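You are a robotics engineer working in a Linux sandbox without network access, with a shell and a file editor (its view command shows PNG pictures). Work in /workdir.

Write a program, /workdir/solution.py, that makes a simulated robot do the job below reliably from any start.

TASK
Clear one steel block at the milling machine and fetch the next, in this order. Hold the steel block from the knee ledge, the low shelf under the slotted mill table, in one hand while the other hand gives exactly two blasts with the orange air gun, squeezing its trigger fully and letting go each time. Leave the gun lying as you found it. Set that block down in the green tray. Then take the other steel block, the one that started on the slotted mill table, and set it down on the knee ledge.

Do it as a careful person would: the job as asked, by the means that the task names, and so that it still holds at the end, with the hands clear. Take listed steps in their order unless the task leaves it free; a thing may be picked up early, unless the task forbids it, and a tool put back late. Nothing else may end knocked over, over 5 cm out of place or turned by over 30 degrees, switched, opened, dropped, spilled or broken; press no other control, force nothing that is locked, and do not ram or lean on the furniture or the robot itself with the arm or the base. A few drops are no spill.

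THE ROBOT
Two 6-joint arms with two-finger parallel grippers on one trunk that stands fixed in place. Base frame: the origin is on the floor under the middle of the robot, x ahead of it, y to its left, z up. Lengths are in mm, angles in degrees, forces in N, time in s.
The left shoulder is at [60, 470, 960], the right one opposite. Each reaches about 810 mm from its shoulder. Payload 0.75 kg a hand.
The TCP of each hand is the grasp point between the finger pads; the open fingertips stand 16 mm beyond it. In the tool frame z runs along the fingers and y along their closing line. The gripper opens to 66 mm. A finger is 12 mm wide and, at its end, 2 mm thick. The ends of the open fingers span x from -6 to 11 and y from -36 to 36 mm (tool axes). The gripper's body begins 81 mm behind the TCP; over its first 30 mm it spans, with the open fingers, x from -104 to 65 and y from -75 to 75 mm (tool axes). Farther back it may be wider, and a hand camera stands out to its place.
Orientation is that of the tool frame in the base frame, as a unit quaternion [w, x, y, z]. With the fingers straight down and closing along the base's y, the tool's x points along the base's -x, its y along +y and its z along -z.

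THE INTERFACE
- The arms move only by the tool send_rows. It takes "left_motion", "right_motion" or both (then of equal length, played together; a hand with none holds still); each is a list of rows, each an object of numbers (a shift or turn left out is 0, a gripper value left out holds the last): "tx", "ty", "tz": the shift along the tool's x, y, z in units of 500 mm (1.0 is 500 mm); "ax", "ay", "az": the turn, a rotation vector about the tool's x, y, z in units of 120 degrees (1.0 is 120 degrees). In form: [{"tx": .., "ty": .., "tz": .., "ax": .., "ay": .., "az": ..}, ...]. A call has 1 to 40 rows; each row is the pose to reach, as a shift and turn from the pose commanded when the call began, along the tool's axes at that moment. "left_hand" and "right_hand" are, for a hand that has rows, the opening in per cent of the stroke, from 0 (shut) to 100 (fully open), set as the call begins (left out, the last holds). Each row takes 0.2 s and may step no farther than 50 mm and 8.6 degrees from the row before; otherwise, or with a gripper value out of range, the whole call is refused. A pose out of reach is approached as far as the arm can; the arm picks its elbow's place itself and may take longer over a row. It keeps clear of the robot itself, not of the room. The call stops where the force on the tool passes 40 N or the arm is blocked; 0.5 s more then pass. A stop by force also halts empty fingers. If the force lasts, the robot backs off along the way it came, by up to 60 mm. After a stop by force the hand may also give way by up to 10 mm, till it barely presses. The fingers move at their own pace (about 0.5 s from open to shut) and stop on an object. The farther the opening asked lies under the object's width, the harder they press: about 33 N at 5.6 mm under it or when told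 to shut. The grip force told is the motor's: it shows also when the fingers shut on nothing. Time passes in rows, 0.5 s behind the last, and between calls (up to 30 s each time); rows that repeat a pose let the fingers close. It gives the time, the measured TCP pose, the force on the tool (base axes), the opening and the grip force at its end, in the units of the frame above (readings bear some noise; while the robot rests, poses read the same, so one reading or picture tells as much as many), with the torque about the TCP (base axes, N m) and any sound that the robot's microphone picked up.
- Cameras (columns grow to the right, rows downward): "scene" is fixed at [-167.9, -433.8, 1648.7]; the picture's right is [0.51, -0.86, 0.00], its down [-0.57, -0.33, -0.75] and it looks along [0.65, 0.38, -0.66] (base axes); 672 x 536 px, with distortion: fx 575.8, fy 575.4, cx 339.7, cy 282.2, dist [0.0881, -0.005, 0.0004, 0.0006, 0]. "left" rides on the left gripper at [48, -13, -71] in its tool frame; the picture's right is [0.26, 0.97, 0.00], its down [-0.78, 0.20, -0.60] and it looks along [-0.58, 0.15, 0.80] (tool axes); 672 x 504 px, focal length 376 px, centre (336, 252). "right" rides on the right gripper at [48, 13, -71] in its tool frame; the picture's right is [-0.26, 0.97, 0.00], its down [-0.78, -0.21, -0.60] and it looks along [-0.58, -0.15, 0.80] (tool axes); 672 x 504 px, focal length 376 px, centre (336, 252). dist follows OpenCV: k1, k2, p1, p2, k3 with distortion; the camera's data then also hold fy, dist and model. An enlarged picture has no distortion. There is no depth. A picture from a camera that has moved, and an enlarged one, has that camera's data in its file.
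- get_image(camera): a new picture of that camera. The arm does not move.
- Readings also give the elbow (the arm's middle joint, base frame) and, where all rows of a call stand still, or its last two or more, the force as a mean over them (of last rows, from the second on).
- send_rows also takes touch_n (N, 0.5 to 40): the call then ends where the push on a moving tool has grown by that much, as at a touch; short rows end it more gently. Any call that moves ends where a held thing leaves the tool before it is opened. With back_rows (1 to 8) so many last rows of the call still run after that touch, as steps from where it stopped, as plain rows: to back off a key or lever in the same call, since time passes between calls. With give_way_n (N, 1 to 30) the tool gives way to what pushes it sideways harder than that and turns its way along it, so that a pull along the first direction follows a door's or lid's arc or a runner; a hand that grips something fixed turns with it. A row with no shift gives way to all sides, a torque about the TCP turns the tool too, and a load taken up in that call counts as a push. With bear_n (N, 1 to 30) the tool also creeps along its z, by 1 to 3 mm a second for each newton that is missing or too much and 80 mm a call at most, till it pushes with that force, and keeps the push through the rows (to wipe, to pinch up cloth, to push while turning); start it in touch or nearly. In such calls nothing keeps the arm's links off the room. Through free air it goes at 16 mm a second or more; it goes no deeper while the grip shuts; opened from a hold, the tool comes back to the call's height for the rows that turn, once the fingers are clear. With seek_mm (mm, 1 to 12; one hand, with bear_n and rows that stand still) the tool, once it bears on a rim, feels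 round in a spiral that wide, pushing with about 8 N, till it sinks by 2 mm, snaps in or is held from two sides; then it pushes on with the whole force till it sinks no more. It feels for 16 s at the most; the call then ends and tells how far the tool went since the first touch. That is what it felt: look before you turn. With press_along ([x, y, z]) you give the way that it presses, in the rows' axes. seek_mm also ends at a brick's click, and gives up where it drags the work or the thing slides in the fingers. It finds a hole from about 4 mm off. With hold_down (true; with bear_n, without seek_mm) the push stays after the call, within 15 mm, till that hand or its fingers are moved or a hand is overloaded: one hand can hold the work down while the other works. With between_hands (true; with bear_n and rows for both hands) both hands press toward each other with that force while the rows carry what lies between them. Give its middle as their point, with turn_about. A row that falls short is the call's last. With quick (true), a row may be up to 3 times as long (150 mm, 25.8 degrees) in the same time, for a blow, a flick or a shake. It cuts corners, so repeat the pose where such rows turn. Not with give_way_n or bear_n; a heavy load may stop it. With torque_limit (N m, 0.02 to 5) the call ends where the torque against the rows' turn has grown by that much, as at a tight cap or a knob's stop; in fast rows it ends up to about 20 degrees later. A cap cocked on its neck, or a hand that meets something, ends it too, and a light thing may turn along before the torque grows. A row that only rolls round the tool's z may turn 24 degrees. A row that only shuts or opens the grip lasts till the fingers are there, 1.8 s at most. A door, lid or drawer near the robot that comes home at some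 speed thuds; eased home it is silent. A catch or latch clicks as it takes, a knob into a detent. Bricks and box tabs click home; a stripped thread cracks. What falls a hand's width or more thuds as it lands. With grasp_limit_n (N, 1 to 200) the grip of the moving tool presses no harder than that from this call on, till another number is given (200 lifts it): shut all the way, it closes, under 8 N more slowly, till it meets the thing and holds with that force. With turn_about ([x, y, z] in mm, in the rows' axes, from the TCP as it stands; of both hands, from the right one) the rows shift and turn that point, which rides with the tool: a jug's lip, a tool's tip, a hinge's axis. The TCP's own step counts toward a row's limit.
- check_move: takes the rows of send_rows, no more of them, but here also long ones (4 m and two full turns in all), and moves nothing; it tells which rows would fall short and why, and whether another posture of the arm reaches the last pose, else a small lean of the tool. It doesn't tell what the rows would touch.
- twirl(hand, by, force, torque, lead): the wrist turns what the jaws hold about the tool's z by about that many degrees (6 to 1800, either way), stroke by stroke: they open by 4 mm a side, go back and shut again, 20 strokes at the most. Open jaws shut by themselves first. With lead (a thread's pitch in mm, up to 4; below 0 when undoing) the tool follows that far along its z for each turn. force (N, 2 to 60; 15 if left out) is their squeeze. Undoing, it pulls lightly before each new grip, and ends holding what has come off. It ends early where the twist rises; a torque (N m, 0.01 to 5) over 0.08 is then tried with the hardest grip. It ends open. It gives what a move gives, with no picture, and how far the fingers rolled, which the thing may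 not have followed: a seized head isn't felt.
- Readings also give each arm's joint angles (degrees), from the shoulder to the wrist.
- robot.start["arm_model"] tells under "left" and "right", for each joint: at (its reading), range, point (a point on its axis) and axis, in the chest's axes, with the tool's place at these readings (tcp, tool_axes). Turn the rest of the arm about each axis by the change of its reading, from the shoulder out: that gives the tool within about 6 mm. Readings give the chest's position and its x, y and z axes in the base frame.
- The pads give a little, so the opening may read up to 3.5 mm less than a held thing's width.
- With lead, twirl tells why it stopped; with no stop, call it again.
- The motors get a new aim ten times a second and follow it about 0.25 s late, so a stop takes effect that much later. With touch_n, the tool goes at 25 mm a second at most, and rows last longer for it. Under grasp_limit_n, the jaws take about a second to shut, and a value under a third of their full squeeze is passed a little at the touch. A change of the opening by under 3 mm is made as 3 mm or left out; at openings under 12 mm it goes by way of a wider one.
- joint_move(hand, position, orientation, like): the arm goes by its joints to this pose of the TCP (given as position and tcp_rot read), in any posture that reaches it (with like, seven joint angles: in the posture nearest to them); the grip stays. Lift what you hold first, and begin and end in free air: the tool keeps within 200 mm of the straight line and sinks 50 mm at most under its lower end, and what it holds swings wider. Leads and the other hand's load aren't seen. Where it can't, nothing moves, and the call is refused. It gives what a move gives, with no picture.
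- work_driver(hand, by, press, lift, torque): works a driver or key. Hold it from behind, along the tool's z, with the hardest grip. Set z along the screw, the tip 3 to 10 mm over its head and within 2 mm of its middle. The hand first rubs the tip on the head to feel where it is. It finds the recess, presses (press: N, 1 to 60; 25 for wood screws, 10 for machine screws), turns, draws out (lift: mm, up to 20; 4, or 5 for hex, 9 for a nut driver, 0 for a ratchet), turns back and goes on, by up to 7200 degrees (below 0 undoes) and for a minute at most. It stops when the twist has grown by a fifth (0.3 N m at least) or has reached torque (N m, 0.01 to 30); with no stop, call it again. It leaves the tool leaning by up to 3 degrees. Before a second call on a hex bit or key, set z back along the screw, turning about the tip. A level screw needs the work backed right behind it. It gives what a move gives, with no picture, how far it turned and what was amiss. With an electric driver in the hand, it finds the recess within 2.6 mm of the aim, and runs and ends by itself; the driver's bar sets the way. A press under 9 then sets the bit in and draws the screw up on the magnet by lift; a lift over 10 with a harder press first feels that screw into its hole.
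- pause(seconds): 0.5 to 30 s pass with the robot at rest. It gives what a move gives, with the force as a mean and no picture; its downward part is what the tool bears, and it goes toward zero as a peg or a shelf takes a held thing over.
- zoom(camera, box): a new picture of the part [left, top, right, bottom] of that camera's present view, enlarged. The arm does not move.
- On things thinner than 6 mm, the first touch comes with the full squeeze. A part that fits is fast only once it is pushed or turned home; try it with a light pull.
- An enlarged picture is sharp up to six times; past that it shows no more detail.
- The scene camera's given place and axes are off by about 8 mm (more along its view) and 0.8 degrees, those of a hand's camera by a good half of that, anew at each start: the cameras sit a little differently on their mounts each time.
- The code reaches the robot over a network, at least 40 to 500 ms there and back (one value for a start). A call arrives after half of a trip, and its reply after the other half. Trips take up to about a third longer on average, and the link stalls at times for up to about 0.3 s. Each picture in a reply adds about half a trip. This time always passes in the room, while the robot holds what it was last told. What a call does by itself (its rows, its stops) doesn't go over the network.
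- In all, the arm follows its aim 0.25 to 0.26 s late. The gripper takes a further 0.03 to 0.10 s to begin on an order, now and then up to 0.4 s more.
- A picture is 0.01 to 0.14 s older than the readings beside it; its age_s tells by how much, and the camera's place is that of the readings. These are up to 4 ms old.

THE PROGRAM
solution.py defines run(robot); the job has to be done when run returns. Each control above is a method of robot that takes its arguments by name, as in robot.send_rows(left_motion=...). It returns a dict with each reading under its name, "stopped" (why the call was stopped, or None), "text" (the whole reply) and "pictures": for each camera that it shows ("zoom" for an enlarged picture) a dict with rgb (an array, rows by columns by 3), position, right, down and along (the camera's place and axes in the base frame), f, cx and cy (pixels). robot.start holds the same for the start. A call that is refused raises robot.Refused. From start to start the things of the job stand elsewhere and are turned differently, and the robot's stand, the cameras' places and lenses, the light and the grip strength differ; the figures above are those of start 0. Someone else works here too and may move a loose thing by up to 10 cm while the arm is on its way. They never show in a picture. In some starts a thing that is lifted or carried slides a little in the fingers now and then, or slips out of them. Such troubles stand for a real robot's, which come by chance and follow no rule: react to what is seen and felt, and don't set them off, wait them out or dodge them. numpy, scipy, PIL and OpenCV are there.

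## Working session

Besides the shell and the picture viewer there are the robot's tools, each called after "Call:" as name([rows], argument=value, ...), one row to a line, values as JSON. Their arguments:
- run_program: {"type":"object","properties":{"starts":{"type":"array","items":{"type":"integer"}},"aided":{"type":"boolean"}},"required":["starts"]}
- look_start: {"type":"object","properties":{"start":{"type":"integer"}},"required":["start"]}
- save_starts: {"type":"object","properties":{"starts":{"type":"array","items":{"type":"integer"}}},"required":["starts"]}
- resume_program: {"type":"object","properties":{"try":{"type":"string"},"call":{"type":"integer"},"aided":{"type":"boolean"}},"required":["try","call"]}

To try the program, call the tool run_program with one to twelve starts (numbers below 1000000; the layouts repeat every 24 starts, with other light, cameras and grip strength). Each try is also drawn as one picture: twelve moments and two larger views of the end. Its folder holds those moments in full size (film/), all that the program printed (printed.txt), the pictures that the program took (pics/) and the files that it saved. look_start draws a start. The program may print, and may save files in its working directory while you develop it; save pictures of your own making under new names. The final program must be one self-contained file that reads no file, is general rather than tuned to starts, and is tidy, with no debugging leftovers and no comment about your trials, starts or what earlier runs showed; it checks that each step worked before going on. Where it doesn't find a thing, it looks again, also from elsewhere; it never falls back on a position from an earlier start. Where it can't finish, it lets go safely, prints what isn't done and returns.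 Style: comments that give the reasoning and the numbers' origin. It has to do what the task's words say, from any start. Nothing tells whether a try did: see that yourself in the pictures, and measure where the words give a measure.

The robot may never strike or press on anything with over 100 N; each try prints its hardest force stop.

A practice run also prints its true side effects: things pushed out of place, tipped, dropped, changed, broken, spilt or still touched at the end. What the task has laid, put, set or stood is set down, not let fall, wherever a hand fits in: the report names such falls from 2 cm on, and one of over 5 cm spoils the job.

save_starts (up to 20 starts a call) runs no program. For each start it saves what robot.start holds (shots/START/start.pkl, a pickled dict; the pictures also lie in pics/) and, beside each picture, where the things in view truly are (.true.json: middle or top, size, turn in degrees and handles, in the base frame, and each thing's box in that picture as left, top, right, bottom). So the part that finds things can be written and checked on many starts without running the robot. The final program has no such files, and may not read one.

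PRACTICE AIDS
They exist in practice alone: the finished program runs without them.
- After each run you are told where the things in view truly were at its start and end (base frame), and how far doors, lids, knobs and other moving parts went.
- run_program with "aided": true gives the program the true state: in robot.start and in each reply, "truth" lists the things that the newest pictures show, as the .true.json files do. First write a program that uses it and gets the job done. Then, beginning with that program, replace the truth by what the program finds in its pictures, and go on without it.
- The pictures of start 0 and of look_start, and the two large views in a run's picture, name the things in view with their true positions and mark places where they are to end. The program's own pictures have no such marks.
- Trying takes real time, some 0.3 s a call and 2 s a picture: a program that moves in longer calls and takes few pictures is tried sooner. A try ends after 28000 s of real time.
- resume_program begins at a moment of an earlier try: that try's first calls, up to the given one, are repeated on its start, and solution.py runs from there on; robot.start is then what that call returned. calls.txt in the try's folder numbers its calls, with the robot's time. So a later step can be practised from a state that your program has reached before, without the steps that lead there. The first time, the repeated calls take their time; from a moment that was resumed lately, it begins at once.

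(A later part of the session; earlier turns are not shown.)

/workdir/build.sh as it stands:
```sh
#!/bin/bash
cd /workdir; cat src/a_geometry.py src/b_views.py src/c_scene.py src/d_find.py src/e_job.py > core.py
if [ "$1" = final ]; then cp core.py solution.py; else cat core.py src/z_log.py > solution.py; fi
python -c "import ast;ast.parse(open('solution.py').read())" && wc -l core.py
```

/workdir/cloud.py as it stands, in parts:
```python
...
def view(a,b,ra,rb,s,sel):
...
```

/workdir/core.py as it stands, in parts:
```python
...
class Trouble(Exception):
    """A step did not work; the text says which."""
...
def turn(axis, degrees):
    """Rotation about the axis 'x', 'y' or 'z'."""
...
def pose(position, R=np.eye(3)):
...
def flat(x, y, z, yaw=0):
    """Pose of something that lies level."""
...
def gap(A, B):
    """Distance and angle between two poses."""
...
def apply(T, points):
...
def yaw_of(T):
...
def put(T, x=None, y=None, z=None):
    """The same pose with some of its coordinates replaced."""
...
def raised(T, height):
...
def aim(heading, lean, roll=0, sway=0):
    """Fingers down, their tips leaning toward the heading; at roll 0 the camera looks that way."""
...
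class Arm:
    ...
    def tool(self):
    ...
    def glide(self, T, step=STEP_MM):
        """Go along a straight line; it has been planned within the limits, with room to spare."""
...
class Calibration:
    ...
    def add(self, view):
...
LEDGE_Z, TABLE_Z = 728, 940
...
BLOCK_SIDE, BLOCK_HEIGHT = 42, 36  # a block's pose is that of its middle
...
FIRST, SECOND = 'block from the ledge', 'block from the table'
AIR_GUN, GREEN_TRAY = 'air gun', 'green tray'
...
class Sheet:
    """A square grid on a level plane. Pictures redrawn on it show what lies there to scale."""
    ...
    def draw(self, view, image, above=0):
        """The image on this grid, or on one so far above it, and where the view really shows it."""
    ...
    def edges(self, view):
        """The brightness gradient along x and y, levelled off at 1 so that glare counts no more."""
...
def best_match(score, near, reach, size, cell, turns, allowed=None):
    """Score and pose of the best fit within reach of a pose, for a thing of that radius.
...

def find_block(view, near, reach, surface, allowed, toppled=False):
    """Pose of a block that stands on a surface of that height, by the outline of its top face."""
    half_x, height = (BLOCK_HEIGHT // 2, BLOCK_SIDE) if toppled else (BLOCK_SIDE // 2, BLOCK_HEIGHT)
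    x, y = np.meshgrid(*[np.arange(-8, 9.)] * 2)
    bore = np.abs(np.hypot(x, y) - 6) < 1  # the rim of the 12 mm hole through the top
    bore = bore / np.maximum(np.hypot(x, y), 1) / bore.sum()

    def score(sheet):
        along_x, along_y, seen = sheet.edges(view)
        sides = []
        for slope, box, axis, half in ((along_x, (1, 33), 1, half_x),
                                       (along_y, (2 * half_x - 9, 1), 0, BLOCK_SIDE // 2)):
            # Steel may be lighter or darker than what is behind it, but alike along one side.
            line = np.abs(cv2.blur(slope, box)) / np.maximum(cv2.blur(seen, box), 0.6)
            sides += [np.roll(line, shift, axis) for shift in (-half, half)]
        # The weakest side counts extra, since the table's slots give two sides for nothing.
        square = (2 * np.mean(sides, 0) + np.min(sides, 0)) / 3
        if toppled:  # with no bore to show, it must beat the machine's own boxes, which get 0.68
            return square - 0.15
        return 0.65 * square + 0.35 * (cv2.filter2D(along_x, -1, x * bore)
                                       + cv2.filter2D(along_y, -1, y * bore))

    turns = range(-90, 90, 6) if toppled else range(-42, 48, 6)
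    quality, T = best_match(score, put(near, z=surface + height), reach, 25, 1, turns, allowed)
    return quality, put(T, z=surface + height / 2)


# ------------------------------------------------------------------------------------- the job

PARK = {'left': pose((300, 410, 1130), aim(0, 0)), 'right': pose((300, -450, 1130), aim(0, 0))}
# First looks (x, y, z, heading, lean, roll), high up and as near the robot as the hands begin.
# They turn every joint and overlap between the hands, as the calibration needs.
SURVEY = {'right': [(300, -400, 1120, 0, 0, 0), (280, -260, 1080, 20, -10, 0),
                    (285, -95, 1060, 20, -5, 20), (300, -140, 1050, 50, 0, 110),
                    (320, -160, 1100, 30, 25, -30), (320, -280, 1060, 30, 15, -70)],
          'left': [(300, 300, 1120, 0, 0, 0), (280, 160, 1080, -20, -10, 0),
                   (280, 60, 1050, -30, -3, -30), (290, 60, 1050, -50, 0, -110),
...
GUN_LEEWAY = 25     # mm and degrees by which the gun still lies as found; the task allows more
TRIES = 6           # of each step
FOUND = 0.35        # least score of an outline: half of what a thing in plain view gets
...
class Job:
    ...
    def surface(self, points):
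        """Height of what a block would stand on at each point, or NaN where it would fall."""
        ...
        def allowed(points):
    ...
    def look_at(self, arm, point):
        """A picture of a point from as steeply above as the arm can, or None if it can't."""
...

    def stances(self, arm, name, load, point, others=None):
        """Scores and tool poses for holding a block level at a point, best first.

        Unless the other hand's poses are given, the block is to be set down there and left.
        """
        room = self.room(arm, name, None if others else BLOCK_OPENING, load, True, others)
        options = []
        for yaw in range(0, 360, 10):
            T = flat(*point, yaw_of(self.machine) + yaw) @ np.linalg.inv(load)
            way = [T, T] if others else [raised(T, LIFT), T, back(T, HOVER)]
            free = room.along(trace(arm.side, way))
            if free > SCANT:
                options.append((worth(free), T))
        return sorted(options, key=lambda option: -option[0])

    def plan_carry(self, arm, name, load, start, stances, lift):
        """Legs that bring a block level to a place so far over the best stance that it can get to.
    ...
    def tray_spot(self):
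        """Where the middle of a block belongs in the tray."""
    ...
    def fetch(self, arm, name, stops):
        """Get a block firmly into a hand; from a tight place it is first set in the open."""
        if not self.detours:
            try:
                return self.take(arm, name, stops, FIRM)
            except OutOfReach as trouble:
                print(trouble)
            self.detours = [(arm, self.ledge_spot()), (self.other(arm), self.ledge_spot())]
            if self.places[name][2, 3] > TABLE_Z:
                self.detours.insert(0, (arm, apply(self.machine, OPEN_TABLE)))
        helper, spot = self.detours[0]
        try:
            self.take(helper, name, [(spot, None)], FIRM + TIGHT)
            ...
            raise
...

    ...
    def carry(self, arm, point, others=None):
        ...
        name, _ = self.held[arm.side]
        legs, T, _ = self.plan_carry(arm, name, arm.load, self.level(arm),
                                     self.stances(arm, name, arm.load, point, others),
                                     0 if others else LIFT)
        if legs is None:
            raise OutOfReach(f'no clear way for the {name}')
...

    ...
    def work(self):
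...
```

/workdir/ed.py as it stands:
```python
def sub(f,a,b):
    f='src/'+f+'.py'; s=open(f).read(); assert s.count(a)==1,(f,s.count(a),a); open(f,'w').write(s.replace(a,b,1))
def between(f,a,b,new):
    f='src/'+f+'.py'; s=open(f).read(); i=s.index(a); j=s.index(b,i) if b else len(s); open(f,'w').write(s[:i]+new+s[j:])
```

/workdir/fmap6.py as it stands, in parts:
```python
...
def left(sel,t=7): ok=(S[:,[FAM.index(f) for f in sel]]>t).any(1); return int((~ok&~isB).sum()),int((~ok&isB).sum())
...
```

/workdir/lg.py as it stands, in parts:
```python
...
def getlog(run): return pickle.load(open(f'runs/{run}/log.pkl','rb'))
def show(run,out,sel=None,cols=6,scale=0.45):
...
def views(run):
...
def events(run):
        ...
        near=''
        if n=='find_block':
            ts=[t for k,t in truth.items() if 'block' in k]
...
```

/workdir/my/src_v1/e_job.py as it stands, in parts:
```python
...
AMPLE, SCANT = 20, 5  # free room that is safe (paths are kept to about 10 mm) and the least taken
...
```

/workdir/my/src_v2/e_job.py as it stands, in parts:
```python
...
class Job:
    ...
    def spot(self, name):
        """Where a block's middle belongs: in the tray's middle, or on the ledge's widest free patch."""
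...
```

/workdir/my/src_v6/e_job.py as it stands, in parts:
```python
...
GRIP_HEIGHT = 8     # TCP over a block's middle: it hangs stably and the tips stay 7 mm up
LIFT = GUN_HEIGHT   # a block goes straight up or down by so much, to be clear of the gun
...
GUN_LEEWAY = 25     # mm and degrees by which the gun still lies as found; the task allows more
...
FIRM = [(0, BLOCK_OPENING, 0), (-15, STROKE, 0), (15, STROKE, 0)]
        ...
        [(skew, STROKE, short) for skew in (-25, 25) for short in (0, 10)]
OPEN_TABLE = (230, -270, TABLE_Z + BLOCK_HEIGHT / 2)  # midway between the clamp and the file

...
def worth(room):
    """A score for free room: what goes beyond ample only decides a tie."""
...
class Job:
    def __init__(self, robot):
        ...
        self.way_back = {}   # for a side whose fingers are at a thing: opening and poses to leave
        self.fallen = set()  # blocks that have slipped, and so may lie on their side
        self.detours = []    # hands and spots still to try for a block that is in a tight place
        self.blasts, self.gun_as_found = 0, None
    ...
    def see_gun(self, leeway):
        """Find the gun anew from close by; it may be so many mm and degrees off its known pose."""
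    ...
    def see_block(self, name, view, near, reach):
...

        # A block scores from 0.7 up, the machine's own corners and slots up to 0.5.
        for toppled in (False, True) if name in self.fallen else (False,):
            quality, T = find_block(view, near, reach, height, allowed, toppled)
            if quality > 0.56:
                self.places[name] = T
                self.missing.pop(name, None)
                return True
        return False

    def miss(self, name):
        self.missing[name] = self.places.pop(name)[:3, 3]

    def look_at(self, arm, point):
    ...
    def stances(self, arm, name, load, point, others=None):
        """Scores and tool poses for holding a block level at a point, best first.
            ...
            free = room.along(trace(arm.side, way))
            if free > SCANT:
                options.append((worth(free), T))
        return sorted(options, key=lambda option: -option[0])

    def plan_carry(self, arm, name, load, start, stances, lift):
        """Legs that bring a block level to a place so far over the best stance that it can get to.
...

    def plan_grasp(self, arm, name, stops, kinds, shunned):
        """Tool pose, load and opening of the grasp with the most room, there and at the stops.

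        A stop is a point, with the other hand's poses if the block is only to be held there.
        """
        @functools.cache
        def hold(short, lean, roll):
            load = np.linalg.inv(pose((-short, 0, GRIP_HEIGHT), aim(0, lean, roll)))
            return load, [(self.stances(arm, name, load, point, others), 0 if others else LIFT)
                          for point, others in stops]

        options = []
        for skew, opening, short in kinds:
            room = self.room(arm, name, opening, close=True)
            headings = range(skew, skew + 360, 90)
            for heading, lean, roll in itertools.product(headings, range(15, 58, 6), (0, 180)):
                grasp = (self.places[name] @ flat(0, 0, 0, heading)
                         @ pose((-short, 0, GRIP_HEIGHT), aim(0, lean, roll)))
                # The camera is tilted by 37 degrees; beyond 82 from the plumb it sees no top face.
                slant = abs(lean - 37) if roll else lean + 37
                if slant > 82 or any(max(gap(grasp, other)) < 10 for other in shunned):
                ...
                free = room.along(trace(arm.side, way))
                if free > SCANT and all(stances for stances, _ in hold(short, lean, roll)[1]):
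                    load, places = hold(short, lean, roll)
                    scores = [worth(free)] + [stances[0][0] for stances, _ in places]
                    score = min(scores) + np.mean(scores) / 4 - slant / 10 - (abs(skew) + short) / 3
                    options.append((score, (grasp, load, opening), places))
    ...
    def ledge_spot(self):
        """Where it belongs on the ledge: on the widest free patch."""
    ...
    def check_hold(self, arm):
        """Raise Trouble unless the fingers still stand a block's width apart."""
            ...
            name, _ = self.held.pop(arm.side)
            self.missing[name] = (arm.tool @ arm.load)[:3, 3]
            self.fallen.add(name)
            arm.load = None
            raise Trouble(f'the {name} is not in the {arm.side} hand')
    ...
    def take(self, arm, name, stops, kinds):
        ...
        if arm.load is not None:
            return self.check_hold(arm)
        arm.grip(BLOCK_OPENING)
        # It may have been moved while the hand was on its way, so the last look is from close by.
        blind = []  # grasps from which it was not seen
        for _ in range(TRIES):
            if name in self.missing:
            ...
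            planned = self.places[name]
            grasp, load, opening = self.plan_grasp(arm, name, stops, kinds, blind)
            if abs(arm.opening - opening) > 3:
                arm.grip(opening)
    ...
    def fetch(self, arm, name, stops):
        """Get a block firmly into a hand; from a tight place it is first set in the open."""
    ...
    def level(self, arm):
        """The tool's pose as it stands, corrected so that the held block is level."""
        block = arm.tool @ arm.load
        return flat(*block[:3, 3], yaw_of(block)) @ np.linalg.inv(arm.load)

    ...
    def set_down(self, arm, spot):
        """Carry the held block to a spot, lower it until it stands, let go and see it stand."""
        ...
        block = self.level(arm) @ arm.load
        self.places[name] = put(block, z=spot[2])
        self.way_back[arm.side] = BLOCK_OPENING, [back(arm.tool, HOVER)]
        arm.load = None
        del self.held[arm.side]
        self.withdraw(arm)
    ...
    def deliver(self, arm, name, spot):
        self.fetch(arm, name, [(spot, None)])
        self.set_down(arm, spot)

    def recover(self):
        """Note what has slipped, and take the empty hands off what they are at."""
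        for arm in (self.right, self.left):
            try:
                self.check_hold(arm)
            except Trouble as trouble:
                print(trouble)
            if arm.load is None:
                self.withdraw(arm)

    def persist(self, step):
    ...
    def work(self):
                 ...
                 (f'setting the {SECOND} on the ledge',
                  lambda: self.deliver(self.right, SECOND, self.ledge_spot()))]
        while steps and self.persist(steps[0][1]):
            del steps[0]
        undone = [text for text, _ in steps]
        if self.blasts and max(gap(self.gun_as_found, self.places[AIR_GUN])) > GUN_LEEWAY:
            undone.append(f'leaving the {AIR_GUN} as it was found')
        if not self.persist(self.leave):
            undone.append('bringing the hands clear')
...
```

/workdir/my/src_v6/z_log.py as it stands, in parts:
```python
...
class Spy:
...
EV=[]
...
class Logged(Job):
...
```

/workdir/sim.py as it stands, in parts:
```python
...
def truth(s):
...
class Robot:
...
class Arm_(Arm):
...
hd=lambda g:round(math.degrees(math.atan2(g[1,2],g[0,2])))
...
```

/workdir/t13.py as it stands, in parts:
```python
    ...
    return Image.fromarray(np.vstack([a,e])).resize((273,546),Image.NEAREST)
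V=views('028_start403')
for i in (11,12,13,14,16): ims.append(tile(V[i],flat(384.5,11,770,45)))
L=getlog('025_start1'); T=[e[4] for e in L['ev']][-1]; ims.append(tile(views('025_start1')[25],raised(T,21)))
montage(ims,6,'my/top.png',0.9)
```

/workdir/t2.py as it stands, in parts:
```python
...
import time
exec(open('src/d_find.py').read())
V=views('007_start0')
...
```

```bash
cd /workdir && export OMP_NUM_THREADS=1; python - <<'E'
from ed import *
between('d_find','def find_block',None,'''def find_block(view, near, reach, surface, allowed, toppled=False):
    """Pose of a block on a surface of that height, by the outline of its upper face.

    The x axis of a toppled one lies along its bore.
    """
    half_x, height = (BLOCK_HEIGHT // 2, BLOCK_SIDE) if toppled else (BLOCK_SIDE // 2, BLOCK_HEIGHT)
    x, y = np.meshgrid(*[np.arange(-8, 9.)] * 2)
    bore = np.abs(np.hypot(x, y) - 6) < 1  # the rim of the 12 mm hole through the top
    bore = bore / np.maximum(np.hypot(x, y), 1) / bore.sum()
    brown = np.log((view.rgb[..., 0] + 10.) / (view.rgb[..., 2] + 10.))
    brown -= np.median(brown[view.free == 0])  # the grey fingers give the camera's colour cast

    def score(sheet):
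        along_x, along_y, seen = sheet.edges(view)
        sides = []
        for slope, box, axis, half in ((along_x, (1, 33), 1, half_x),
                                       (along_y, (2 * half_x - 9, 1), 0, BLOCK_SIDE // 2)):
            # Steel may be lighter or darker than what is behind it, but mostly alike along one
            # side. A toppled block, though, may lean on anything.
            line = np.abs(cv2.blur(np.abs(slope) if toppled else slope, box))
            line /= np.maximum(cv2.blur(seen, box), 0.6)
            sides += [np.roll(line, shift, axis) for shift in (-half, half)]
        # The weakest side counts extra, since the table's slots give two sides for nothing.
        square = (2 * np.mean(sides, 0) + np.min(sides, 0)) / 3
        if toppled:  # it shows no bore, but is smoother and greyer than the machine's own boxes
            rough = np.hypot(along_x, along_y) + 1 - seen
            return square - cv2.blur(rough / 2 + np.maximum(sheet.draw(view, brown)[0], 0), (25, 31))
        return 0.65 * square + 0.35 * (cv2.filter2D(along_x, -1, x * bore)
                                       + cv2.filter2D(along_y, -1, y * bore))

    turns = range(-90, 90, 6) if toppled else range(-42, 48, 6)
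    quality, T = best_match(score, put(near, z=surface + height), reach, 25, 1, turns, allowed)
    return quality, put(T, z=surface + height / 2)


''')
E
./build.sh final; cat > t11.py <<'E'
from lg import *
from multiprocessing import Pool
def job(run):
    L=getlog(run); j=Job.__new__(Job); j.machine=L['machine']; j.places={GREEN_TRAY:j.machine@flat(210,280,940)}; return j
def one(a):
    run,i,near,h,reach=a; j=job(run); v=views(run)[i]
    q,T=find_block(v,near,reach,h,lambda p:j.surface(p)==h,True)
    return f"{run[-2:]}/{i} {q:.2f}@"+','.join(map(str,apply(np.linalg.inv(j.machine),T[:3,3])[:2].round().astype(int)))
jobs=[('028_start403',i,flat(384,12,749),728,15) for i in (4,5,11,12,13,14,16,17,18)]
for run in ('025_start16','025_start1'):
    L=getlog(run); V={v['call']:i for i,v in enumerate(L['views'])}; seen={}
    for n,c,name,q,T,_ in L['ev']:
        if n=='find_block' and c>=133 and q<0.6: seen[c]=(q,T)
    for c,(q,T) in sorted(seen.items())[:16]: jobs.append((run,V[c],T,round(T[2,3]-21),150))
print(*Pool(2).map(one,jobs),sep='; ')
# colour and roughness of true block faces against the fingers, over many starts
import glob
rows=[]
for run in [r[5:-8] for r in sorted(glob.glob('runs/*/log.pkl')) if '016'<=r[5:8]<'026']:
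    L=getlog(run); V={v.call:v for v in views(run)}
    for n,c,name,q,T,_ in L['ev']:
        if n=='find_block' and q>0.7 and c in V:
            v=V[c]; b=np.log((v.rgb[...,0]+10.)/(v.rgb[...,2]+10.)); cast=np.median(b[v.free==0]); s=Sheet(raised(T,18),15,1)
            ring=np.abs(s.points-s.middle).max(2)>11; ax,ay,_=s.edges(v)
            rows.append((cast,np.maximum(s.draw(v,b-cast)[0],0)[ring].mean(),np.hypot(ax,ay)[ring].mean()))
print(np.percentile(rows,[0,5,50,95,100],axis=0).round(2).T)
E
python t11.py
```

```text
1329 core.py
03/4 0.71@45,78; 03/5 0.69@45,79; 03/11 0.59@45,80; 03/12 0.62@45,79; 03/13 0.64@45,79; 03/14 0.73@46,78; 03/16 0.64@45,79; 03/17 0.72@46,78; 03/18 0.73@45,78; 16/23 0.29@108,102; 16/24 0.27@101,86; 16/25 0.15@194,57; 16/26 0.31@96,-123; 16/27 0.03@141,-327; 16/28 0.47@321,-146; 16/29 0.18@99,-268; 16/30 0.38@321,-151; 16/31 0.27@108,102; 16/32 0.28@101,86; 16/33 0.15@133,149; 16/34 0.30@95,-124; 16/35 0.02@141,-327; 16/36 0.49@321,-146; 16/37 0.18@97,-263; 16/38 0.28@257,-466; t1/25 0.30@192,105
[[-0.1  -0.02  0.06  0.17  0.23]
 [ 0.    0.    0.    0.    0.  ]
 [ 0.23  0.27  0.38  0.46  0.49]]
```

```bash
cd /workdir && export OMP_NUM_THREADS=1; python - <<'E'
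from ed import *
sub('d_find',"""            rough = np.hypot(along_x, along_y) + 1 - seen
            return square - cv2.blur(rough / 2 + np.maximum(sheet.draw(view, brown)[0], 0), (25, 31))
""","""            rough, tint = np.hypot(along_x, along_y) + 1 - seen, sheet.draw(view, brown)[0]
            return square - cv2.blur(rough / 2 + np.maximum(tint, 0), (25, 31))
""")
sub('e_job',"""        self.fallen = set()  # blocks that have slipped, and so may lie on their side
""","""        self.fallen = {}     # for blocks that have slipped: where they left the hand
        self.tops = {}       # for those that lie on their side: the way that their top faces
""")
sub('e_job',"""            if quality > 0.56:
                self.places[name] = T
""","""            if quality > 0.56:
                top = self.tops.pop(name, None)
                if toppled:
                    if top is None:  # its ends look alike, but it will have rolled head first
                        top = T[:3, 3] - self.fallen[name]
                    T = T @ flat(0, 0, 0, 0 if top @ T[:3, 0] > 0 else 180)
                    self.tops[name] = T[:3, 0]
                self.places[name] = T
""")
sub('e_job',"""        # A block scores from 0.7 up, the machine's own corners and slots up to 0.5.
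""","""        # A block scores from 0.7 up (toppled, 0.6), the machine's own corners and slots up to 0.5.
""")
sub('e_job',"""            if free > SCANT:
                options.append((worth(free), T))
""","""            if free > SCANT:
                # A toppled block is best laid with its top to the front, where a hand can get at it.
                facing = -10 * math.cos(math.radians(yaw)) if name in self.tops else 0
                options.append((worth(free) + facing, T))
""")
sub('e_job',"""    def plan_grasp(self, arm, name, stops, kinds, shunned):
        \"\"\"Tool pose, load and opening of the grasp with the most room, there and at the stops.

        A stop is a point, with the other hand's poses if the block is only to be held there.
        \"\"\"
        @functools.cache
        def hold(short, lean, roll):
            load = np.linalg.inv(pose((-short, 0, GRIP_HEIGHT), aim(0, lean, roll)))
            return load, [(self.stances(arm, name, load, point, others), 0 if others else LIFT)
                          for point, others in stops]

        options = []
        for skew, opening, short in kinds:
            room = self.room(arm, name, opening, close=True)
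            headings = range(skew, skew + 360, 90)
            for heading, lean, roll in itertools.product(headings, range(15, 58, 6), (0, 180)):
                grasp = (self.places[name] @ flat(0, 0, 0, heading)
                         @ pose((-short, 0, GRIP_HEIGHT), aim(0, lean, roll)))
""","""    def plan_grasp(self, arm, name, stops, kinds, shunned):
        \"\"\"Tool pose, load and opening of the grasp with the most room, there and at the stops.

        A stop is a point, with the other hand's poses if the block is only to be held there.
        \"\"\"
        @functools.cache
        def hold(side, short, lean, roll):
            load = np.linalg.inv(pose((-short, 0, GRIP_HEIGHT), aim(0, lean, roll)))
            load = load @ pose((0, 0, 0), turn('z', -side) @ turn('y', 90 * (kinds is RIGHTING)))
            return load, [(self.stances(arm, name, load, point, others), 0 if others else LIFT)
                          for point, others in stops]

        options = []
        for skew, opening, short in kinds:
            room = self.room(arm, name, opening, close=True)
            sides = (180,) if kinds is RIGHTING else (0, 90, 180, 270)
            for side, lean, roll in itertools.product(sides, range(15, 58, 6), (0, 180)):
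                grasp = (self.places[name] @ flat(0, 0, 0, side + skew)
                         @ pose((-short, 0, GRIP_HEIGHT), aim(0, lean, roll)))
""")
sub('e_job',"""                if free > SCANT and all(stances for stances, _ in hold(short, lean, roll)[1]):
                    load, places = hold(short, lean, roll)
                    scores = [worth(free)] + [stances[0][0] for stances, _ in places]
""","""                if free <= SCANT:
                    continue
                # An upright block is alike from all sides, which saves most of the reckoning.
                load, places = hold(side if name in self.tops else 0, short, lean, roll)
                if all(stances for stances, _ in places):
                    scores = [worth(free)] + [stances[0][0] for stances, _ in places]
""")
sub('e_job',"""OPEN_TABLE = (230""","""# Taken aslant over the edge of its top, a toppled block stands up with half a roll of the wrist.
RIGHTING = [(skew, opening, GRIP_HEIGHT) for skew, opening, _ in FIRM]
OPEN_TABLE = (230""")
sub('e_job',"""            self.missing[name] = (arm.tool @ arm.load)[:3, 3]
            self.fallen.add(name)
""","""            self.missing[name] = self.fallen[name] = (arm.tool @ arm.load)[:3, 3]
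            self.tops.pop(name, None)
""")
sub('e_job',"""            grasp, load, opening = self.plan_grasp(arm, name, stops, kinds, blind)
""","""            righting = name in self.tops and kinds is FIRM
            grasp, load, opening = self.plan_grasp(arm, name, stops,
                                                   RIGHTING if righting else kinds, blind)
""")
sub('e_job',"""        self.check_hold(arm)
        del self.way_back[arm.side]
""","""        self.check_hold(arm)
        del self.way_back[arm.side]
        if righting:
            del self.tops[name]
""")
sub('e_job',"""        \"\"\"The tool's pose as it stands, corrected so that the held block is level.\"\"\"
        block = arm.tool @ arm.load
""","""        \"\"\"The tool's pose, corrected so that its block is level, unless that is to be righted.\"\"\"
        block = arm.tool @ arm.load
        if block[2, 2] < 0.7:
            return arm.tool
""")
sub('e_job',"""        self.places[name] = put(block, z=spot[2])
""","""        self.places[name] = put(block, z=spot[2])
        if name in self.tops:
            self.tops[name] = block[:3, 0]
""")
sub('e_job',"""        self.fetch(arm, name, [(spot, None)])
        self.set_down(arm, spot)
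""","""        self.fetch(arm, name, [(spot, None)])
        self.set_down(arm, spot)
        if name in self.tops:
            raise Trouble(f'the {name} lies on its side')

    def check_gun(self):
        \"\"\"The gun was last seen after the blasts; since then a falling block may have hit it.\"\"\"
        if self.fallen:
            self.see_gun(leeway=math.inf)
        mm, deg = gap(self.gun_as_found, self.places[AIR_GUN])
        if max(mm, deg) > GUN_LEEWAY:
            raise Trouble(f'the {AIR_GUN} lies {mm:.0f} mm and {deg:.0f} degrees off its place')
""")
sub('e_job',"""                  lambda: self.deliver(self.right, SECOND, self.ledge_spot()))]
""","""                  lambda: self.deliver(self.right, SECOND, self.ledge_spot())),
                 (f'making sure that the {AIR_GUN} lies as it was found', self.check_gun)]
""")
sub('e_job',"""        if self.blasts and max(gap(self.gun_as_found, self.places[AIR_GUN])) > GUN_LEEWAY:
            undone.append(f'leaving the {AIR_GUN} as it was found')
""","")
E
./build.sh final; cat sim3.py; grep -n "fallen" src/e_job.py
```

```text
1361 core.py
from sim2 import *
def fixed(c):
    k,a,b=c; W=truth(k)
    if a: W[FIRST]=W['M']@flat(a[0],a[1],746,a[2])
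    if b: W[SECOND]=W['M']@flat(b[0],b[1],958,b[2])
    ok,txt,_=simulate(W,False); return f"{c} {'ok' if ok else 'FAIL'} {txt.replace('least (99,) ','')}"
if __name__=='__main__':
    from multiprocessing import Pool
    for l in Pool(2).imap(fixed,eval(sys.argv[1])): print(l,flush=True)
53:        self.fallen = {}     # for blocks that have slipped: where they left the hand
154:        for toppled in (False, True) if name in self.fallen else (False,):
160:                        top = T[:3, 3] - self.fallen[name]
199:        points = ledge if low else ledge + table if name in self.fallen else table
392:            self.missing[name] = self.fallen[name] = (arm.tool @ arm.load)[:3, 3]
573:        if self.fallen:
```

```bash
cd /workdir && export OMP_NUM_THREADS=1; cat > sim4.py <<'E'
exec(open('sim.py').read().split("if __name__")[0])
lying=lambda T:abs(T[2,2])<0.5
def rest_yaw(T): return math.degrees(math.atan2(T[1,2],T[0,2])) if lying(T) else yaw_of(T)
def find_block(view,near,reach,surface,allowed,toppled=False):
    for n in (FIRST,SECOND):
        B=view.W[n]
        if lying(B)!=toppled: continue
        h=21 if toppled else 18; T=flat(*B[:2,3],surface+h,rest_yaw(B)); P=apply(T,[(x,y,h) for x in (-18,0,18) for y in (-21,0,21)]); m=180 if toppled else 90
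        if np.linalg.norm((T-near)[:2,3])<reach and abs(B[2,3]-h-surface)<5 and sum(map(view.sees,P))>=7 and allowed(T[None,None,:3,3]+[0,0,18])[0,0]:
            return 0.8,flat(*T[:3,3],yaw_of(near)+(yaw_of(T)-yaw_of(near)+m/2)%m-m/2)
    return 0.3,near
def grip(s,opening):
    W=s.robot.W; s.opening=opening
    if opening==0:
        for n in (FIRST,SECOND):
            if np.linalg.norm(W[n][:3,3]-s.tool[:3,3])<26:
                s.opening=42; W[n]=pose(W[n][:3,3],turn('z',(hd(s.tool)-rest_yaw(W[n])+45)%90-45)@W[n][:3,:3]); s.true=(n,np.linalg.inv(s.tool)@W[n]); s.robot.log.append(f"{s.side[0]}{hd(s.tool)}/{round(math.degrees(math.acos(-s.tool[2,2])))}{'F' if s.tool[2,0]*s.tool[2,2]<0 else 'N'}")
    elif s.true:
        B=W[s.true[0]]; s.robot.log[-1]+=f">{hd(s.tool)}@{B[2,3]:.0f}:"+(f"top{rest_yaw(B):.0f}" if lying(B) else f"up{B[2,2]:.0f}"); s.true=None
Arm_.grip=grip
class S4(Sim):
    def survey(s):
        super().survey(); W=s.robot.W; n=s.robot.which; s.blasts=2; s.gun_as_found=W[AIR_GUN]
        s.missing[n]=s.fallen[n]=W[n][:3,3]-30*W[n][:3,2]
    def blow_off(s): pass
    def deliver(s,arm,name,spot):
        if name==s.robot.which: super().deliver(arm,name,spot)
def case(c):
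    k,which,x,y,top=c; W=truth(k); n=FIRST if which=='A' else SECOND
    if which=='B': W[FIRST]=W['M']@flat(210,280,962)
    z=(728 if x<97 else 944 if y>150 else 940)+21
    W[n]=W['M']@pose((x,y,z),turn('z',top)@turn('y',90))
    if x<97: W[AIR_GUN]=pose((0,min(0,y-136),0))@W[AIR_GUN]
    r=Robot(); r.W=W; r.rows=r.looks=0; r.least=(99,); r.check=False; r.set={}; r.grasps={}; r.log=[]; r.which=n; j=r.job=S4(r); o=io.StringIO(); t=time.time()
    with contextlib.redirect_stdout(o): j.work()
    L=o.getvalue().strip().split('\n')
    return f"{c} {L[-1][:8]} n{len(L)} cpu {time.time()-t:.0f} {' '.join(r.log)} {set(l[:38] for l in L[:-1] if 'no clear grasp' not in l) or ''}"
if __name__=='__main__':
    from multiprocessing import Pool
    for l in Pool(2).imap(case,eval(sys.argv[1])): print(l,flush=True)
E
timeout 570 python sim4.py "[(19,'A',41,100,t) for t in (180,135,90,-45,-135,0)]"
```

```text
(19, 'A', 41, 100, 180) Done. n1 cpu 46 l0/51F>-60@962:up1 
(19, 'A', 41, 100, 135) Done. n1 cpu 43 l-30/51F>-60@962:up1 
(19, 'A', 41, 100, 90) Done. n1 cpu 63 l-75/51F>-60@962:up1 
(19, 'A', 41, 100, -45) Not done n13 cpu 79 l20/45F>-20@746:top-110 l-20/39F>-20@746:top-110 l-20/39F>-20@746:top-110 l-20/39F>-20@746:top-110 l-20/39F>-20@746:top-110 l-20/39F>-20@746:top-110 
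(19, 'A', 41, 100, -135) Done. n1 cpu 16 l30/45F>-60@962:up1 
(19, 'A', 41, 100, 0) Not done n13 cpu 96 l-65/57F>-60@746:top30 l30/33F>30@746:top30 l30/33F>30@746:top30 l30/33F>30@746:top30 l30/33F>30@746:top30 l30/33F>30@746:top30 
```

```bash
cd /workdir && export OMP_NUM_THREADS=1; python - <<'E'
from ed import *
sub('e_job',"""                # A toppled block is best laid with its top to the front, where a hand can get at it.
                facing = -10 * math.cos(math.radians(yaw)) if name in self.tops else 0
""","""                # A toppled block should lie with its top to the front, from where it is righted.
                facing = (90 - abs(yaw - 180)) / 4 if name in self.tops else 0
""")
E
./build.sh final; timeout 575 python sim4.py "[(19,'A',41,100,t) for t in (-45,0,45,-90)]+[(19,'B',45,130,t) for t in (180,90,0,-90)]+[(1,'A',45,130,0),(1,'B',45,130,0)]"
```

```text
1361 core.py
(19, 'A', 41, 100, -45) Not done n13 cpu 113 l20/39F>-20@746:top-110 l-20/33F>-20@746:top-110 l-20/33F>-20@746:top-110 l-20/33F>-20@746:top-110 l-20/33F>-20@746:top-110 l-20/33F>-20@746:top-110 
(19, 'A', 41, 100, 0) Done. n4 cpu 102 l-75/57F>-60@746:top30 l-45/21F>30@746:top120 l-45/57F>-70@962:up1 
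(19, 'A', 41, 100, 45) Done. n2 cpu 46 l-45/21F>30@746:top120 l-45/57F>-70@962:up1 
(19, 'A', 41, 100, -90) Not done n13 cpu 117 l25/33F>-20@746:top-110 l-20/33F>-20@746:top-110 l-20/33F>-20@746:top-110 l-20/33F>-20@746:top-110 l-20/33F>-20@746:top-110 l-20/33F>-20@746:top-110 
(19, 'B', 45, 130, 180) Done. n1 cpu 16 r0/51F>70@746:up1 
(19, 'B', 45, 130, 90) Not done n13 cpu 31 r15/39F>30@746:top120 r30/39F>30@746:top120 r30/39F>30@746:top120 r30/39F>30@746:top120 r30/39F>30@746:top120 r30/39F>30@746:top120 
(19, 'B', 45, 130, 0) Not done n13 cpu 33 r15/33F>50@746:top50 r50/27F>50@746:top50 r50/27F>50@746:top50 r50/27F>50@746:top50 r50/27F>50@746:top50 r50/27F>50@746:top50 
(19, 'B', 45, 130, -90) Done. n1 cpu 32 r75/45N>30@746:up1 
(1, 'A', 45, 130, 0) Not done n13 cpu 66 l0/57F>-50@746:top-50 l-50/27F>-50@746:top-50 l-50/27F>-50@746:top-50 l-50/27F>-50@746:top-50 l-50/27F>-50@746:top-50 l-50/27F>-50@746:top-50 
(1, 'B', 45, 130, 0) Done. n2 cpu 94 r75/45N>-30@746:top-120 r75/45N>-30@746:up1 
```

```bash
cd /workdir && export OMP_NUM_THREADS=1; python - <<'E'
from ed import *
sub('e_job',"""                # A toppled block should lie with its top to the front, from where it is righted.
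                facing = (90 - abs(yaw - 180)) / 4 if name in self.tops else 0
                options.append((worth(free) + facing, T))
""","""                options.append((worth(free), T))
""")
sub('e_job',"""    def stances(self, arm, name, load, point, others=None):
""","""    def yaws(self, top):
        \"\"\"The ways, in the machine's axes, in which a block may be turned when it is set down.

        A toppled one is righted from the front, so each move turns its top well toward there.
        \"\"\"
        off = 360 if top is None else math.degrees(math.acos(-0.999 * top @ self.machine[:3, 0]))
        return [yaw for yaw in range(0, 360, 10) if abs(yaw - 180) <= max(off - 60, 20)]

    def stances(self, arm, name, load, yaws, point, others):
""")
sub('e_job',"""        for yaw in range(0, 360, 10):
            T = flat""","""        for yaw in yaws:
            T = flat""")
sub('e_job',"""        @functools.cache
        def hold(side, short, lean, roll):
            load = np.linalg.inv(pose((-short, 0, GRIP_HEIGHT), aim(0, lean, roll)))
            load = load @ pose((0, 0, 0), turn('z', -side) @ turn('y', 90 * (kinds is RIGHTING)))
            return load, [(self.stances(arm, name, load, point, others), 0 if others else LIFT)
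                          for point, others in stops]
""","""        # A block that is to be righted is taken from its top's side, and that becomes its z.
        sides, tilt, top = (([180], 90, None) if kinds is RIGHTING
                            else ([0, 90, 180, 270], 0, self.tops.get(name)))

        @functools.cache
        def hold(side, short, lean, roll):
            load = np.linalg.inv(pose((-short, 0, GRIP_HEIGHT), aim(0, lean, roll)))
            load = load @ pose((0, 0, 0), turn('z', -side) @ turn('y', tilt))
            return load, [(self.stances(arm, name, load, self.yaws(top), point, others),
                           0 if others else LIFT) for point, others in stops]
""")
sub('e_job',"""            sides = (180,) if kinds is RIGHTING else (0, 90, 180, 270)
""","")
sub('e_job',"""        legs, T, _ = self.plan_carry(arm, name, arm.load, self.level(arm),
                                     self.stances(arm, name, arm.load, point, others),
                                     0 if others else LIFT)
""","""        stances = self.stances(arm, name, arm.load, self.yaws(self.tops.get(name)), point, others)
        legs, T, _ = self.plan_carry(arm, name, arm.load, self.level(arm), stances,
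                                     0 if others else LIFT)
""")
sub('e_job',"""            if self.places[name][2, 3] > TABLE_Z:
                self.detours.insert(0, (arm, apply(self.machine, OPEN_TABLE)))
""","""            if self.places[name][2, 3] > TABLE_Z or name in self.tops:
                spot = self.tray_spot() if arm is self.left else apply(self.machine, OPEN_TABLE)
                self.detours.insert(0, (arm, spot))
""")
sub('e_job','''"""Get a block firmly into a hand; from a tight place it is first set in the open."""''',
 '''"""Get a block firmly into a hand; if it lies awkwardly, it is first set in the open."""''')
E
./build.sh final; timeout 575 python sim4.py "[(19,'A',41,100,t) for t in (-45,0,45,-90)]+[(19,'B',45,130,t) for t in (90,45,0,-45)]+[(1,'A',45,130,0),(1,'B',45,130,0)]"
```

```text
1371 core.py
(19, 'A', 41, 100, -45) Done. n4 cpu 79 l20/45F>-20@962:top-110 l-20/27N>-70@962:top-160 l20/51F>-60@962:up1 
(19, 'A', 41, 100, 0) Done. n6 cpu 338 l0/45N>-70@746:top-70 l20/45N>-70@746:top-160 l20/45F>-60@962:up1 
(19, 'A', 41, 100, 45) Done. n2 cpu 51 l-30/33F>20@962:top110 l-70/33N>0@962:up1 
(19, 'A', 41, 100, -90) Done. n4 cpu 228 r65/33N>10@746:top-170 l10/45F>-60@962:up1 
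(19, 'B', 45, 130, 90) Done. n2 cpu 84 r25/39N>60@958:top150 r-30/39F>40@746:up1 
(19, 'B', 45, 130, 45) Done. n6 cpu 112 l-45/27F>30@746:top120 r30/39N>80@958:top170 r-10/39F>40@746:up1 
(19, 'B', 45, 130, 0) Done. n2 cpu 79 r25/33F>-70@958:top-70 r95/33F>40@746:up1 
(19, 'B', 45, 130, -45) Done. n2 cpu 102 r45/33F>-30@958:top-120 r60/39F>40@746:up1 
```

```bash
cd /workdir && python - <<'E'
from ed import *
sub('e_job',"TRIES = 6           # of each step","TRIES = 8           # of each step")
E
./build.sh final; cat > my/z_after.py <<'E'

class After(Logged):
    def survey(s):
        where=s.left.tool[:3,3].copy()
        s.left.glide(pose((-90,0,30))@s.left.tool); s.left.glide(raised(s.left.tool,150))
        super().survey(); s.blasts=2; s.gun_as_found=s.places[AIR_GUN]
        s.missing[FIRST]=s.fallen[FIRST]=apply(s.machine,(45,136,880))
    def blow_off(s): pass
    def set_down(s,arm,spot):
        super().set_down(arm,spot); print('set',spot.round(),{k[-5:]:round(math.degrees(math.atan2(v[1],v[0]))) for k,v in s.tops.items()})
def run(robot):
    spy=Spy(robot); Logged.spy=spy; j=After(spy); j.views=[]; j.cal=[]
    j.work()
    pickle.dump(dict(views=[{k:x for k,x in v.__dict__.items() if k not in('features','rays','free')} for v in j.views],calls=spy.calls,cal=j.cal,ev=EV,truth0=spy.truth0,machine=j.machine),open('log.pkl','wb'))
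E
cat core.py src/z_log.py my/z_after.py > solution.py
```

```text
1371 core.py
```

Call:
resume_program(try="026_start403", call=72, aided=true)

```text
start 403: the program ran to its end; ended at 741 s after 156 calls; force stops 0; side effects: none; picture: runs/029_start403/film.png
truly, at the start (base frame, mm): half-chamfered steel block middle [419.0, 64.0, 747.0], turned 6.0 degrees; orange air gun trigger middle [417.0, -134.0, 738.0], turned to -0.0 degrees (shut 0.0, open 14.0); green tray top [560.0, 205.0, 942.0], turned -91.0 degrees; raw steel block middle [633.0, -377.0, 958.0], turned -99.0 degrees; mill knee ledge top [400.0, -75.0, 728.0], turned -90.0 degrees; green tray middle [560.0, 205.0, 954.0], turned -90.0 degrees; table lock lever middle [470.0, 65.0, 815.0], turned to 0.0 degrees (shut 0.0, open 70.0); spindle middle [625.0, -70.0, 1168.0], turned to 0.0 degrees (shut 0.0, open 360.0); saddle lock lever middle [463.0, -272.0, 805.0], turned to 0.0 degrees (shut 0.0, open 70.0); mill table middle [599.0, -46.0, 911.0], slid to 0.0 (shut -60.0, open 60.0); quill middle [625.0, -70.0, 1292.0], slid to -0.0 (shut 0.0, open 60.0); air blow gun middle [402.0, -101.0, 739.0], turned -94.0 degrees; flat file middle [631.0, -476.0, 947.0], turned -94.0 degrees
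truly, at the end (base frame, mm): half-chamfered steel block middle [551.0, 208.0, 962.0], turned 31.0 degrees; orange air gun trigger middle [426.0, -164.0, 738.0], turned to -0.0 degrees (shut 0.0, open 14.0); green tray top [560.0, 205.0, 942.0], turned -91.0 degrees; raw steel block middle [390.0, 55.0, 746.0], turned -58.0 degrees; mill knee ledge top [400.0, -75.0, 728.0], turned -90.0 degrees; flat file middle [631.0, -476.0, 947.0], turned -94.0 degrees; left table handwheel middle [558.0, 485.0, 873.0], turned to 0.0 degrees (shut 0.0, open 360.0); green tray middle [560.0, 205.0, 954.0], turned -90.0 degrees; saddle lock lever middle [463.0, -272.0, 805.0], turned to 0.0 degrees (shut 0.0, open 70.0); right table handwheel middle [578.0, -586.0, 858.0], turned to 0.0 degrees (shut 0.0, open 360.0)
truly, parts that move: orange air gun trigger turns from 0 (shut) to 14 (open) degrees: -0 at the start, -0 to -0 on the way, -0 at the end; table lock lever turns from 0 (shut) to 70 (open) degrees: 0 at the start, 0 to 0 on the way, 0 at the end; spindle turns from 0 (shut) to 360 (open) degrees: 0 at the start, 0 to 0 on the way, 0 at the end; saddle lock lever turns from 0 (shut) to 70 (open) degrees: 0 at the start, 0 to 0 on the way, 0 at the end; mill table slides from -60 (shut) to 60 (open) mm: 0 at the start, 0 to 0 on the way, 0 at the end; quill slides from 0 (shut) to 60 (open) mm: -0 at the start, -0 to -0 on the way, -0 at the end; saddle slides from -20 (shut) to 40 (open) mm: 0 at the start, 0 to 0 on the way, 0 at the end; cross feed handwheel turns from 0 (shut) to 360 (open) degrees: 0 at the start, 0 to 0 on the way, 0 at the end
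the left hand has no clear grasp for the block from the ledge
the left hand has no clear grasp for the block from the ledge
the left hand has no clear grasp for the block from the ledge
set [382.  51. 746.] {'ledge': -158}
set [545. 210. 962.] {}
set [382.  51. 746.] {}
the air gun is not where it was thought to be
Done.
```

```bash
cd /workdir && export OMP_NUM_THREADS=1; python - <<'E'
from ed import *
sub('e_job',"""        if self.fallen:
            self.see_gun(leeway=math.inf)
""","""        if self.fallen:
            self.look_at(self.right, self.places[AIR_GUN][:3, 3])
            self.see_gun(leeway=math.inf)
""")
E
./build.sh final; python - <<'E'
from lg import *
L=getlog('029_start403'); print(len(L['views'])); events('029_start403')
show('029_start403','my/r29.png',sel=range(12,30),cols=5,scale=0.42)
E
```

```text
1372 core.py
29
  35 machine  0.63 [340. -70.   0.] 1.0 
  35 coloured air gun 0.66 [ 402.2 -182.8  728. ] -5.0 
  35 coloured green tray 0.82 [545.2 209.6 940. ] 1.0 
  39 block  0.35 [397.5 -78.6 746. ] -6.0 err [  6.5 -90.6  -3. ] 39.0
  39 block  0.63 [382.6  14.4 749. ] 46.5 err [-8.4  2.4  0. ] 1.5
  53 block  0.51 [382.6  12.9 746. ] -135.0 err [-8.4  0.9 -3. ] -0.0
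  53 block  0.68 [383.3  13.7 749. ] -135.0 err [-7.7  1.7  0. ] -0.0
  72 block  0.42 [391.9  56.3 746. ] -155.9 err [-9.1 -0.7 -3. ] 2.1
  72 block  0.52 [393.3  55.8 749. ] -157.4 err [-7.7 -1.2  0. ] 0.6
  74 block  0.4 [394.5  57.9 746. ] 24.0 err [-6.5  0.9 -3. ] 2.0
  74 block  0.71 [396.2  56.5 749. ] 22.5 err [-4.8 -0.5  0. ] 0.5
  80 block  0.4 [393.   56.3 746. ] -159.0 err [-8.  -0.7 -3. ] -1.0
  80 block  0.55 [393.   56.3 749. ] -157.5 err [-8.  -0.7  0. ] 0.5
  83 block  0.4 [395.2  56.2 746. ] 19.5 err [-5.8 -0.8 -3. ] -2.5
  83 block  0.7 [395.8  57.4 749. ] 22.5 err [-5.2  0.4  0. ] 0.5
  87 block  0.38 [393.   56.3 746. ] -157.5 err [-8.  -0.7 -3. ] 0.5
  87 block  0.58 [392.2  58.1 749. ] -156.0 err [-8.8  1.1  0. ] 2.0
  99 coloured green tray 0.09 [545.2 209.6 940. ] 1.0 
  112 block  0.38 [535.3 222.5 962. ] -46.8 err [-15.7  14.5   0. ] 12.2
  112 block  0.22 [552.  199.2 965. ] -130.8 err [ 1.  -8.8  3. ] 18.2
  114 block  0.83 [ 625.8 -374.4  958. ] -10.5 err [-7.2  2.6  0. ] -1.5
  117 block  0.85 [546.1 211.6 962. ] 31.5 err [-4.9  3.6  0. ] 0.5
  122 block  0.87 [ 626.2 -372.4  958. ] -9.0 err [-6.8  4.6  0. ] 0.0
  144 block  0.82 [383.7  53.5 746. ] 31.5 err [-6.3 -1.5  0. ] -0.5
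  145 coloured air gun 0.1 [424.5 -61.2 728. ] 8.5 
  149 coloured air gun 0.88 [ 406.6 -190.2  728. ] -5.0 
  152 coloured air gun 0.6 [ 406.6 -190.2  728. ] -5.0 
```

View /workdir/my/r29.png

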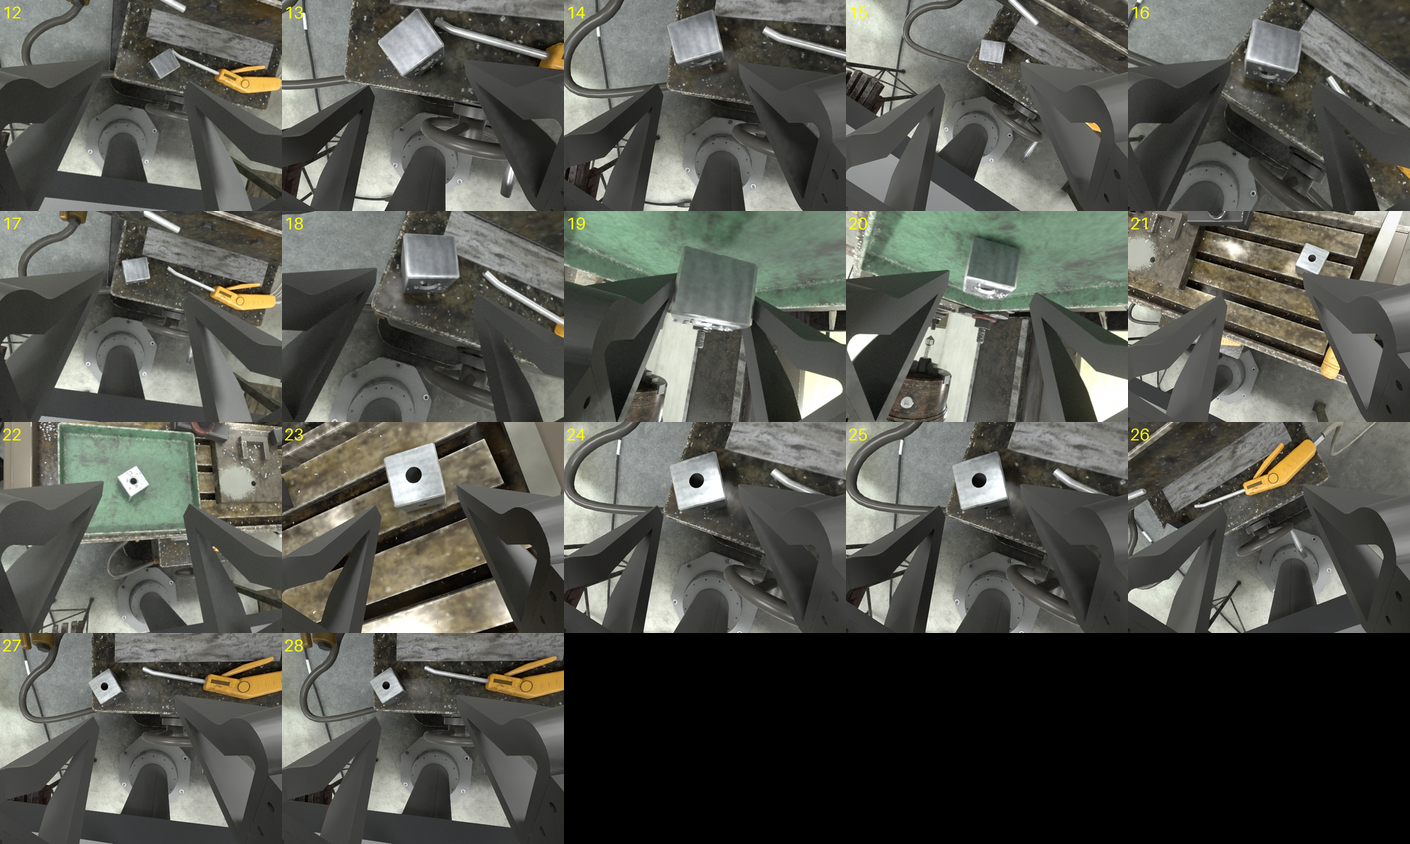

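```bash
cd /workdir && export OMP_NUM_THREADS=1; cat > t11.py <<'E'
from lg import *
from multiprocessing import Pool
src=open('src/d_find.py').read()
src=src[src.index('def find_block'):].replace('def find_block','def find_t').replace("rough / 2","rough * K")
exec(src)
def job(run):
    L=getlog(run); j=Job.__new__(Job); j.machine=L['machine']; j.places={GREEN_TRAY:j.machine@flat(210,280,940)}; return j
def one(a):
    global K
    run,i,near,h,reach=a; j=job(run); v=views(run)[i]; out=[]
    for K in (0.5,0.25):
        q,T=find_t(v,near,reach,h,lambda p:j.surface(p)==h,True); out.append(f"{q:.2f}")
    return f"{run[-2:]}/{i} {' '.join(out)}@"+','.join(map(str,apply(np.linalg.inv(j.machine),T[:3,3])[:2].round().astype(int)))
jobs=[('029_start403',i,flat(383,14,749) if i<14 else flat(393,56,749),728,15) for i in range(12,19)]
jobs+=[('029_start403',i,T,h,15) for i,T,h in ((22,flat(546,211,0),944),(23,flat(626,-372,0),940),(21,flat(626,-372,0),940),(24,flat(384,54,0),728),(27,flat(384,54,0),728))]
for run in ('025_start16','025_start1'):
    L=getlog(run); V={v['call']:i for i,v in enumerate(L['views'])}; seen={}
    for n,c,name,q,T,_ in L['ev']:
        if n=='find_block' and c>=133 and q<0.6: seen[c]=(q,T)
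    for c,(q,T) in sorted(seen.items())[:16]: jobs.append((run,V[c],T,round(T[2,3]-21),150))
print(*Pool(2).map(one,jobs),sep='; ')
E
python t11.py
```

```text
03/12 0.63 0.70@46,82; 03/13 0.68 0.76@47,80; 03/14 0.55 0.64@56,125; 03/15 0.72 0.80@58,125; 03/16 0.58 0.66@56,125; 03/17 0.71 0.78@58,126; 03/18 0.58 0.67@55,127; 03/22 0.41 0.52@210,279; 03/23 0.47 0.58@278,-309; 03/21 0.39 0.50@279,-309; 03/24 0.42 0.53@45,122; 03/27 0.47 0.58@45,120; 16/23 0.29 0.39@109,102; 16/24 0.27 0.37@101,86; 16/25 0.15 0.26@124,127; 16/26 0.31 0.41@96,-123; 16/27 0.03 0.15@141,-327; 16/28 0.47 0.55@321,-146; 16/29 0.18 0.32@99,-268; 16/30 0.38 0.39@321,-159; 16/31 0.27 0.36@108,102; 16/32 0.28 0.38@101,86; 16/33 0.15 0.25@124,127; 16/34 0.30 0.41@95,-124; 16/35 0.02 0.14@141,-327; 16/36 0.49 0.56@321,-146; 16/37 0.18 0.32@97,-263; 16/38 0.28 0.43@257,-466; t1/25 0.30 0.41@192,105
```

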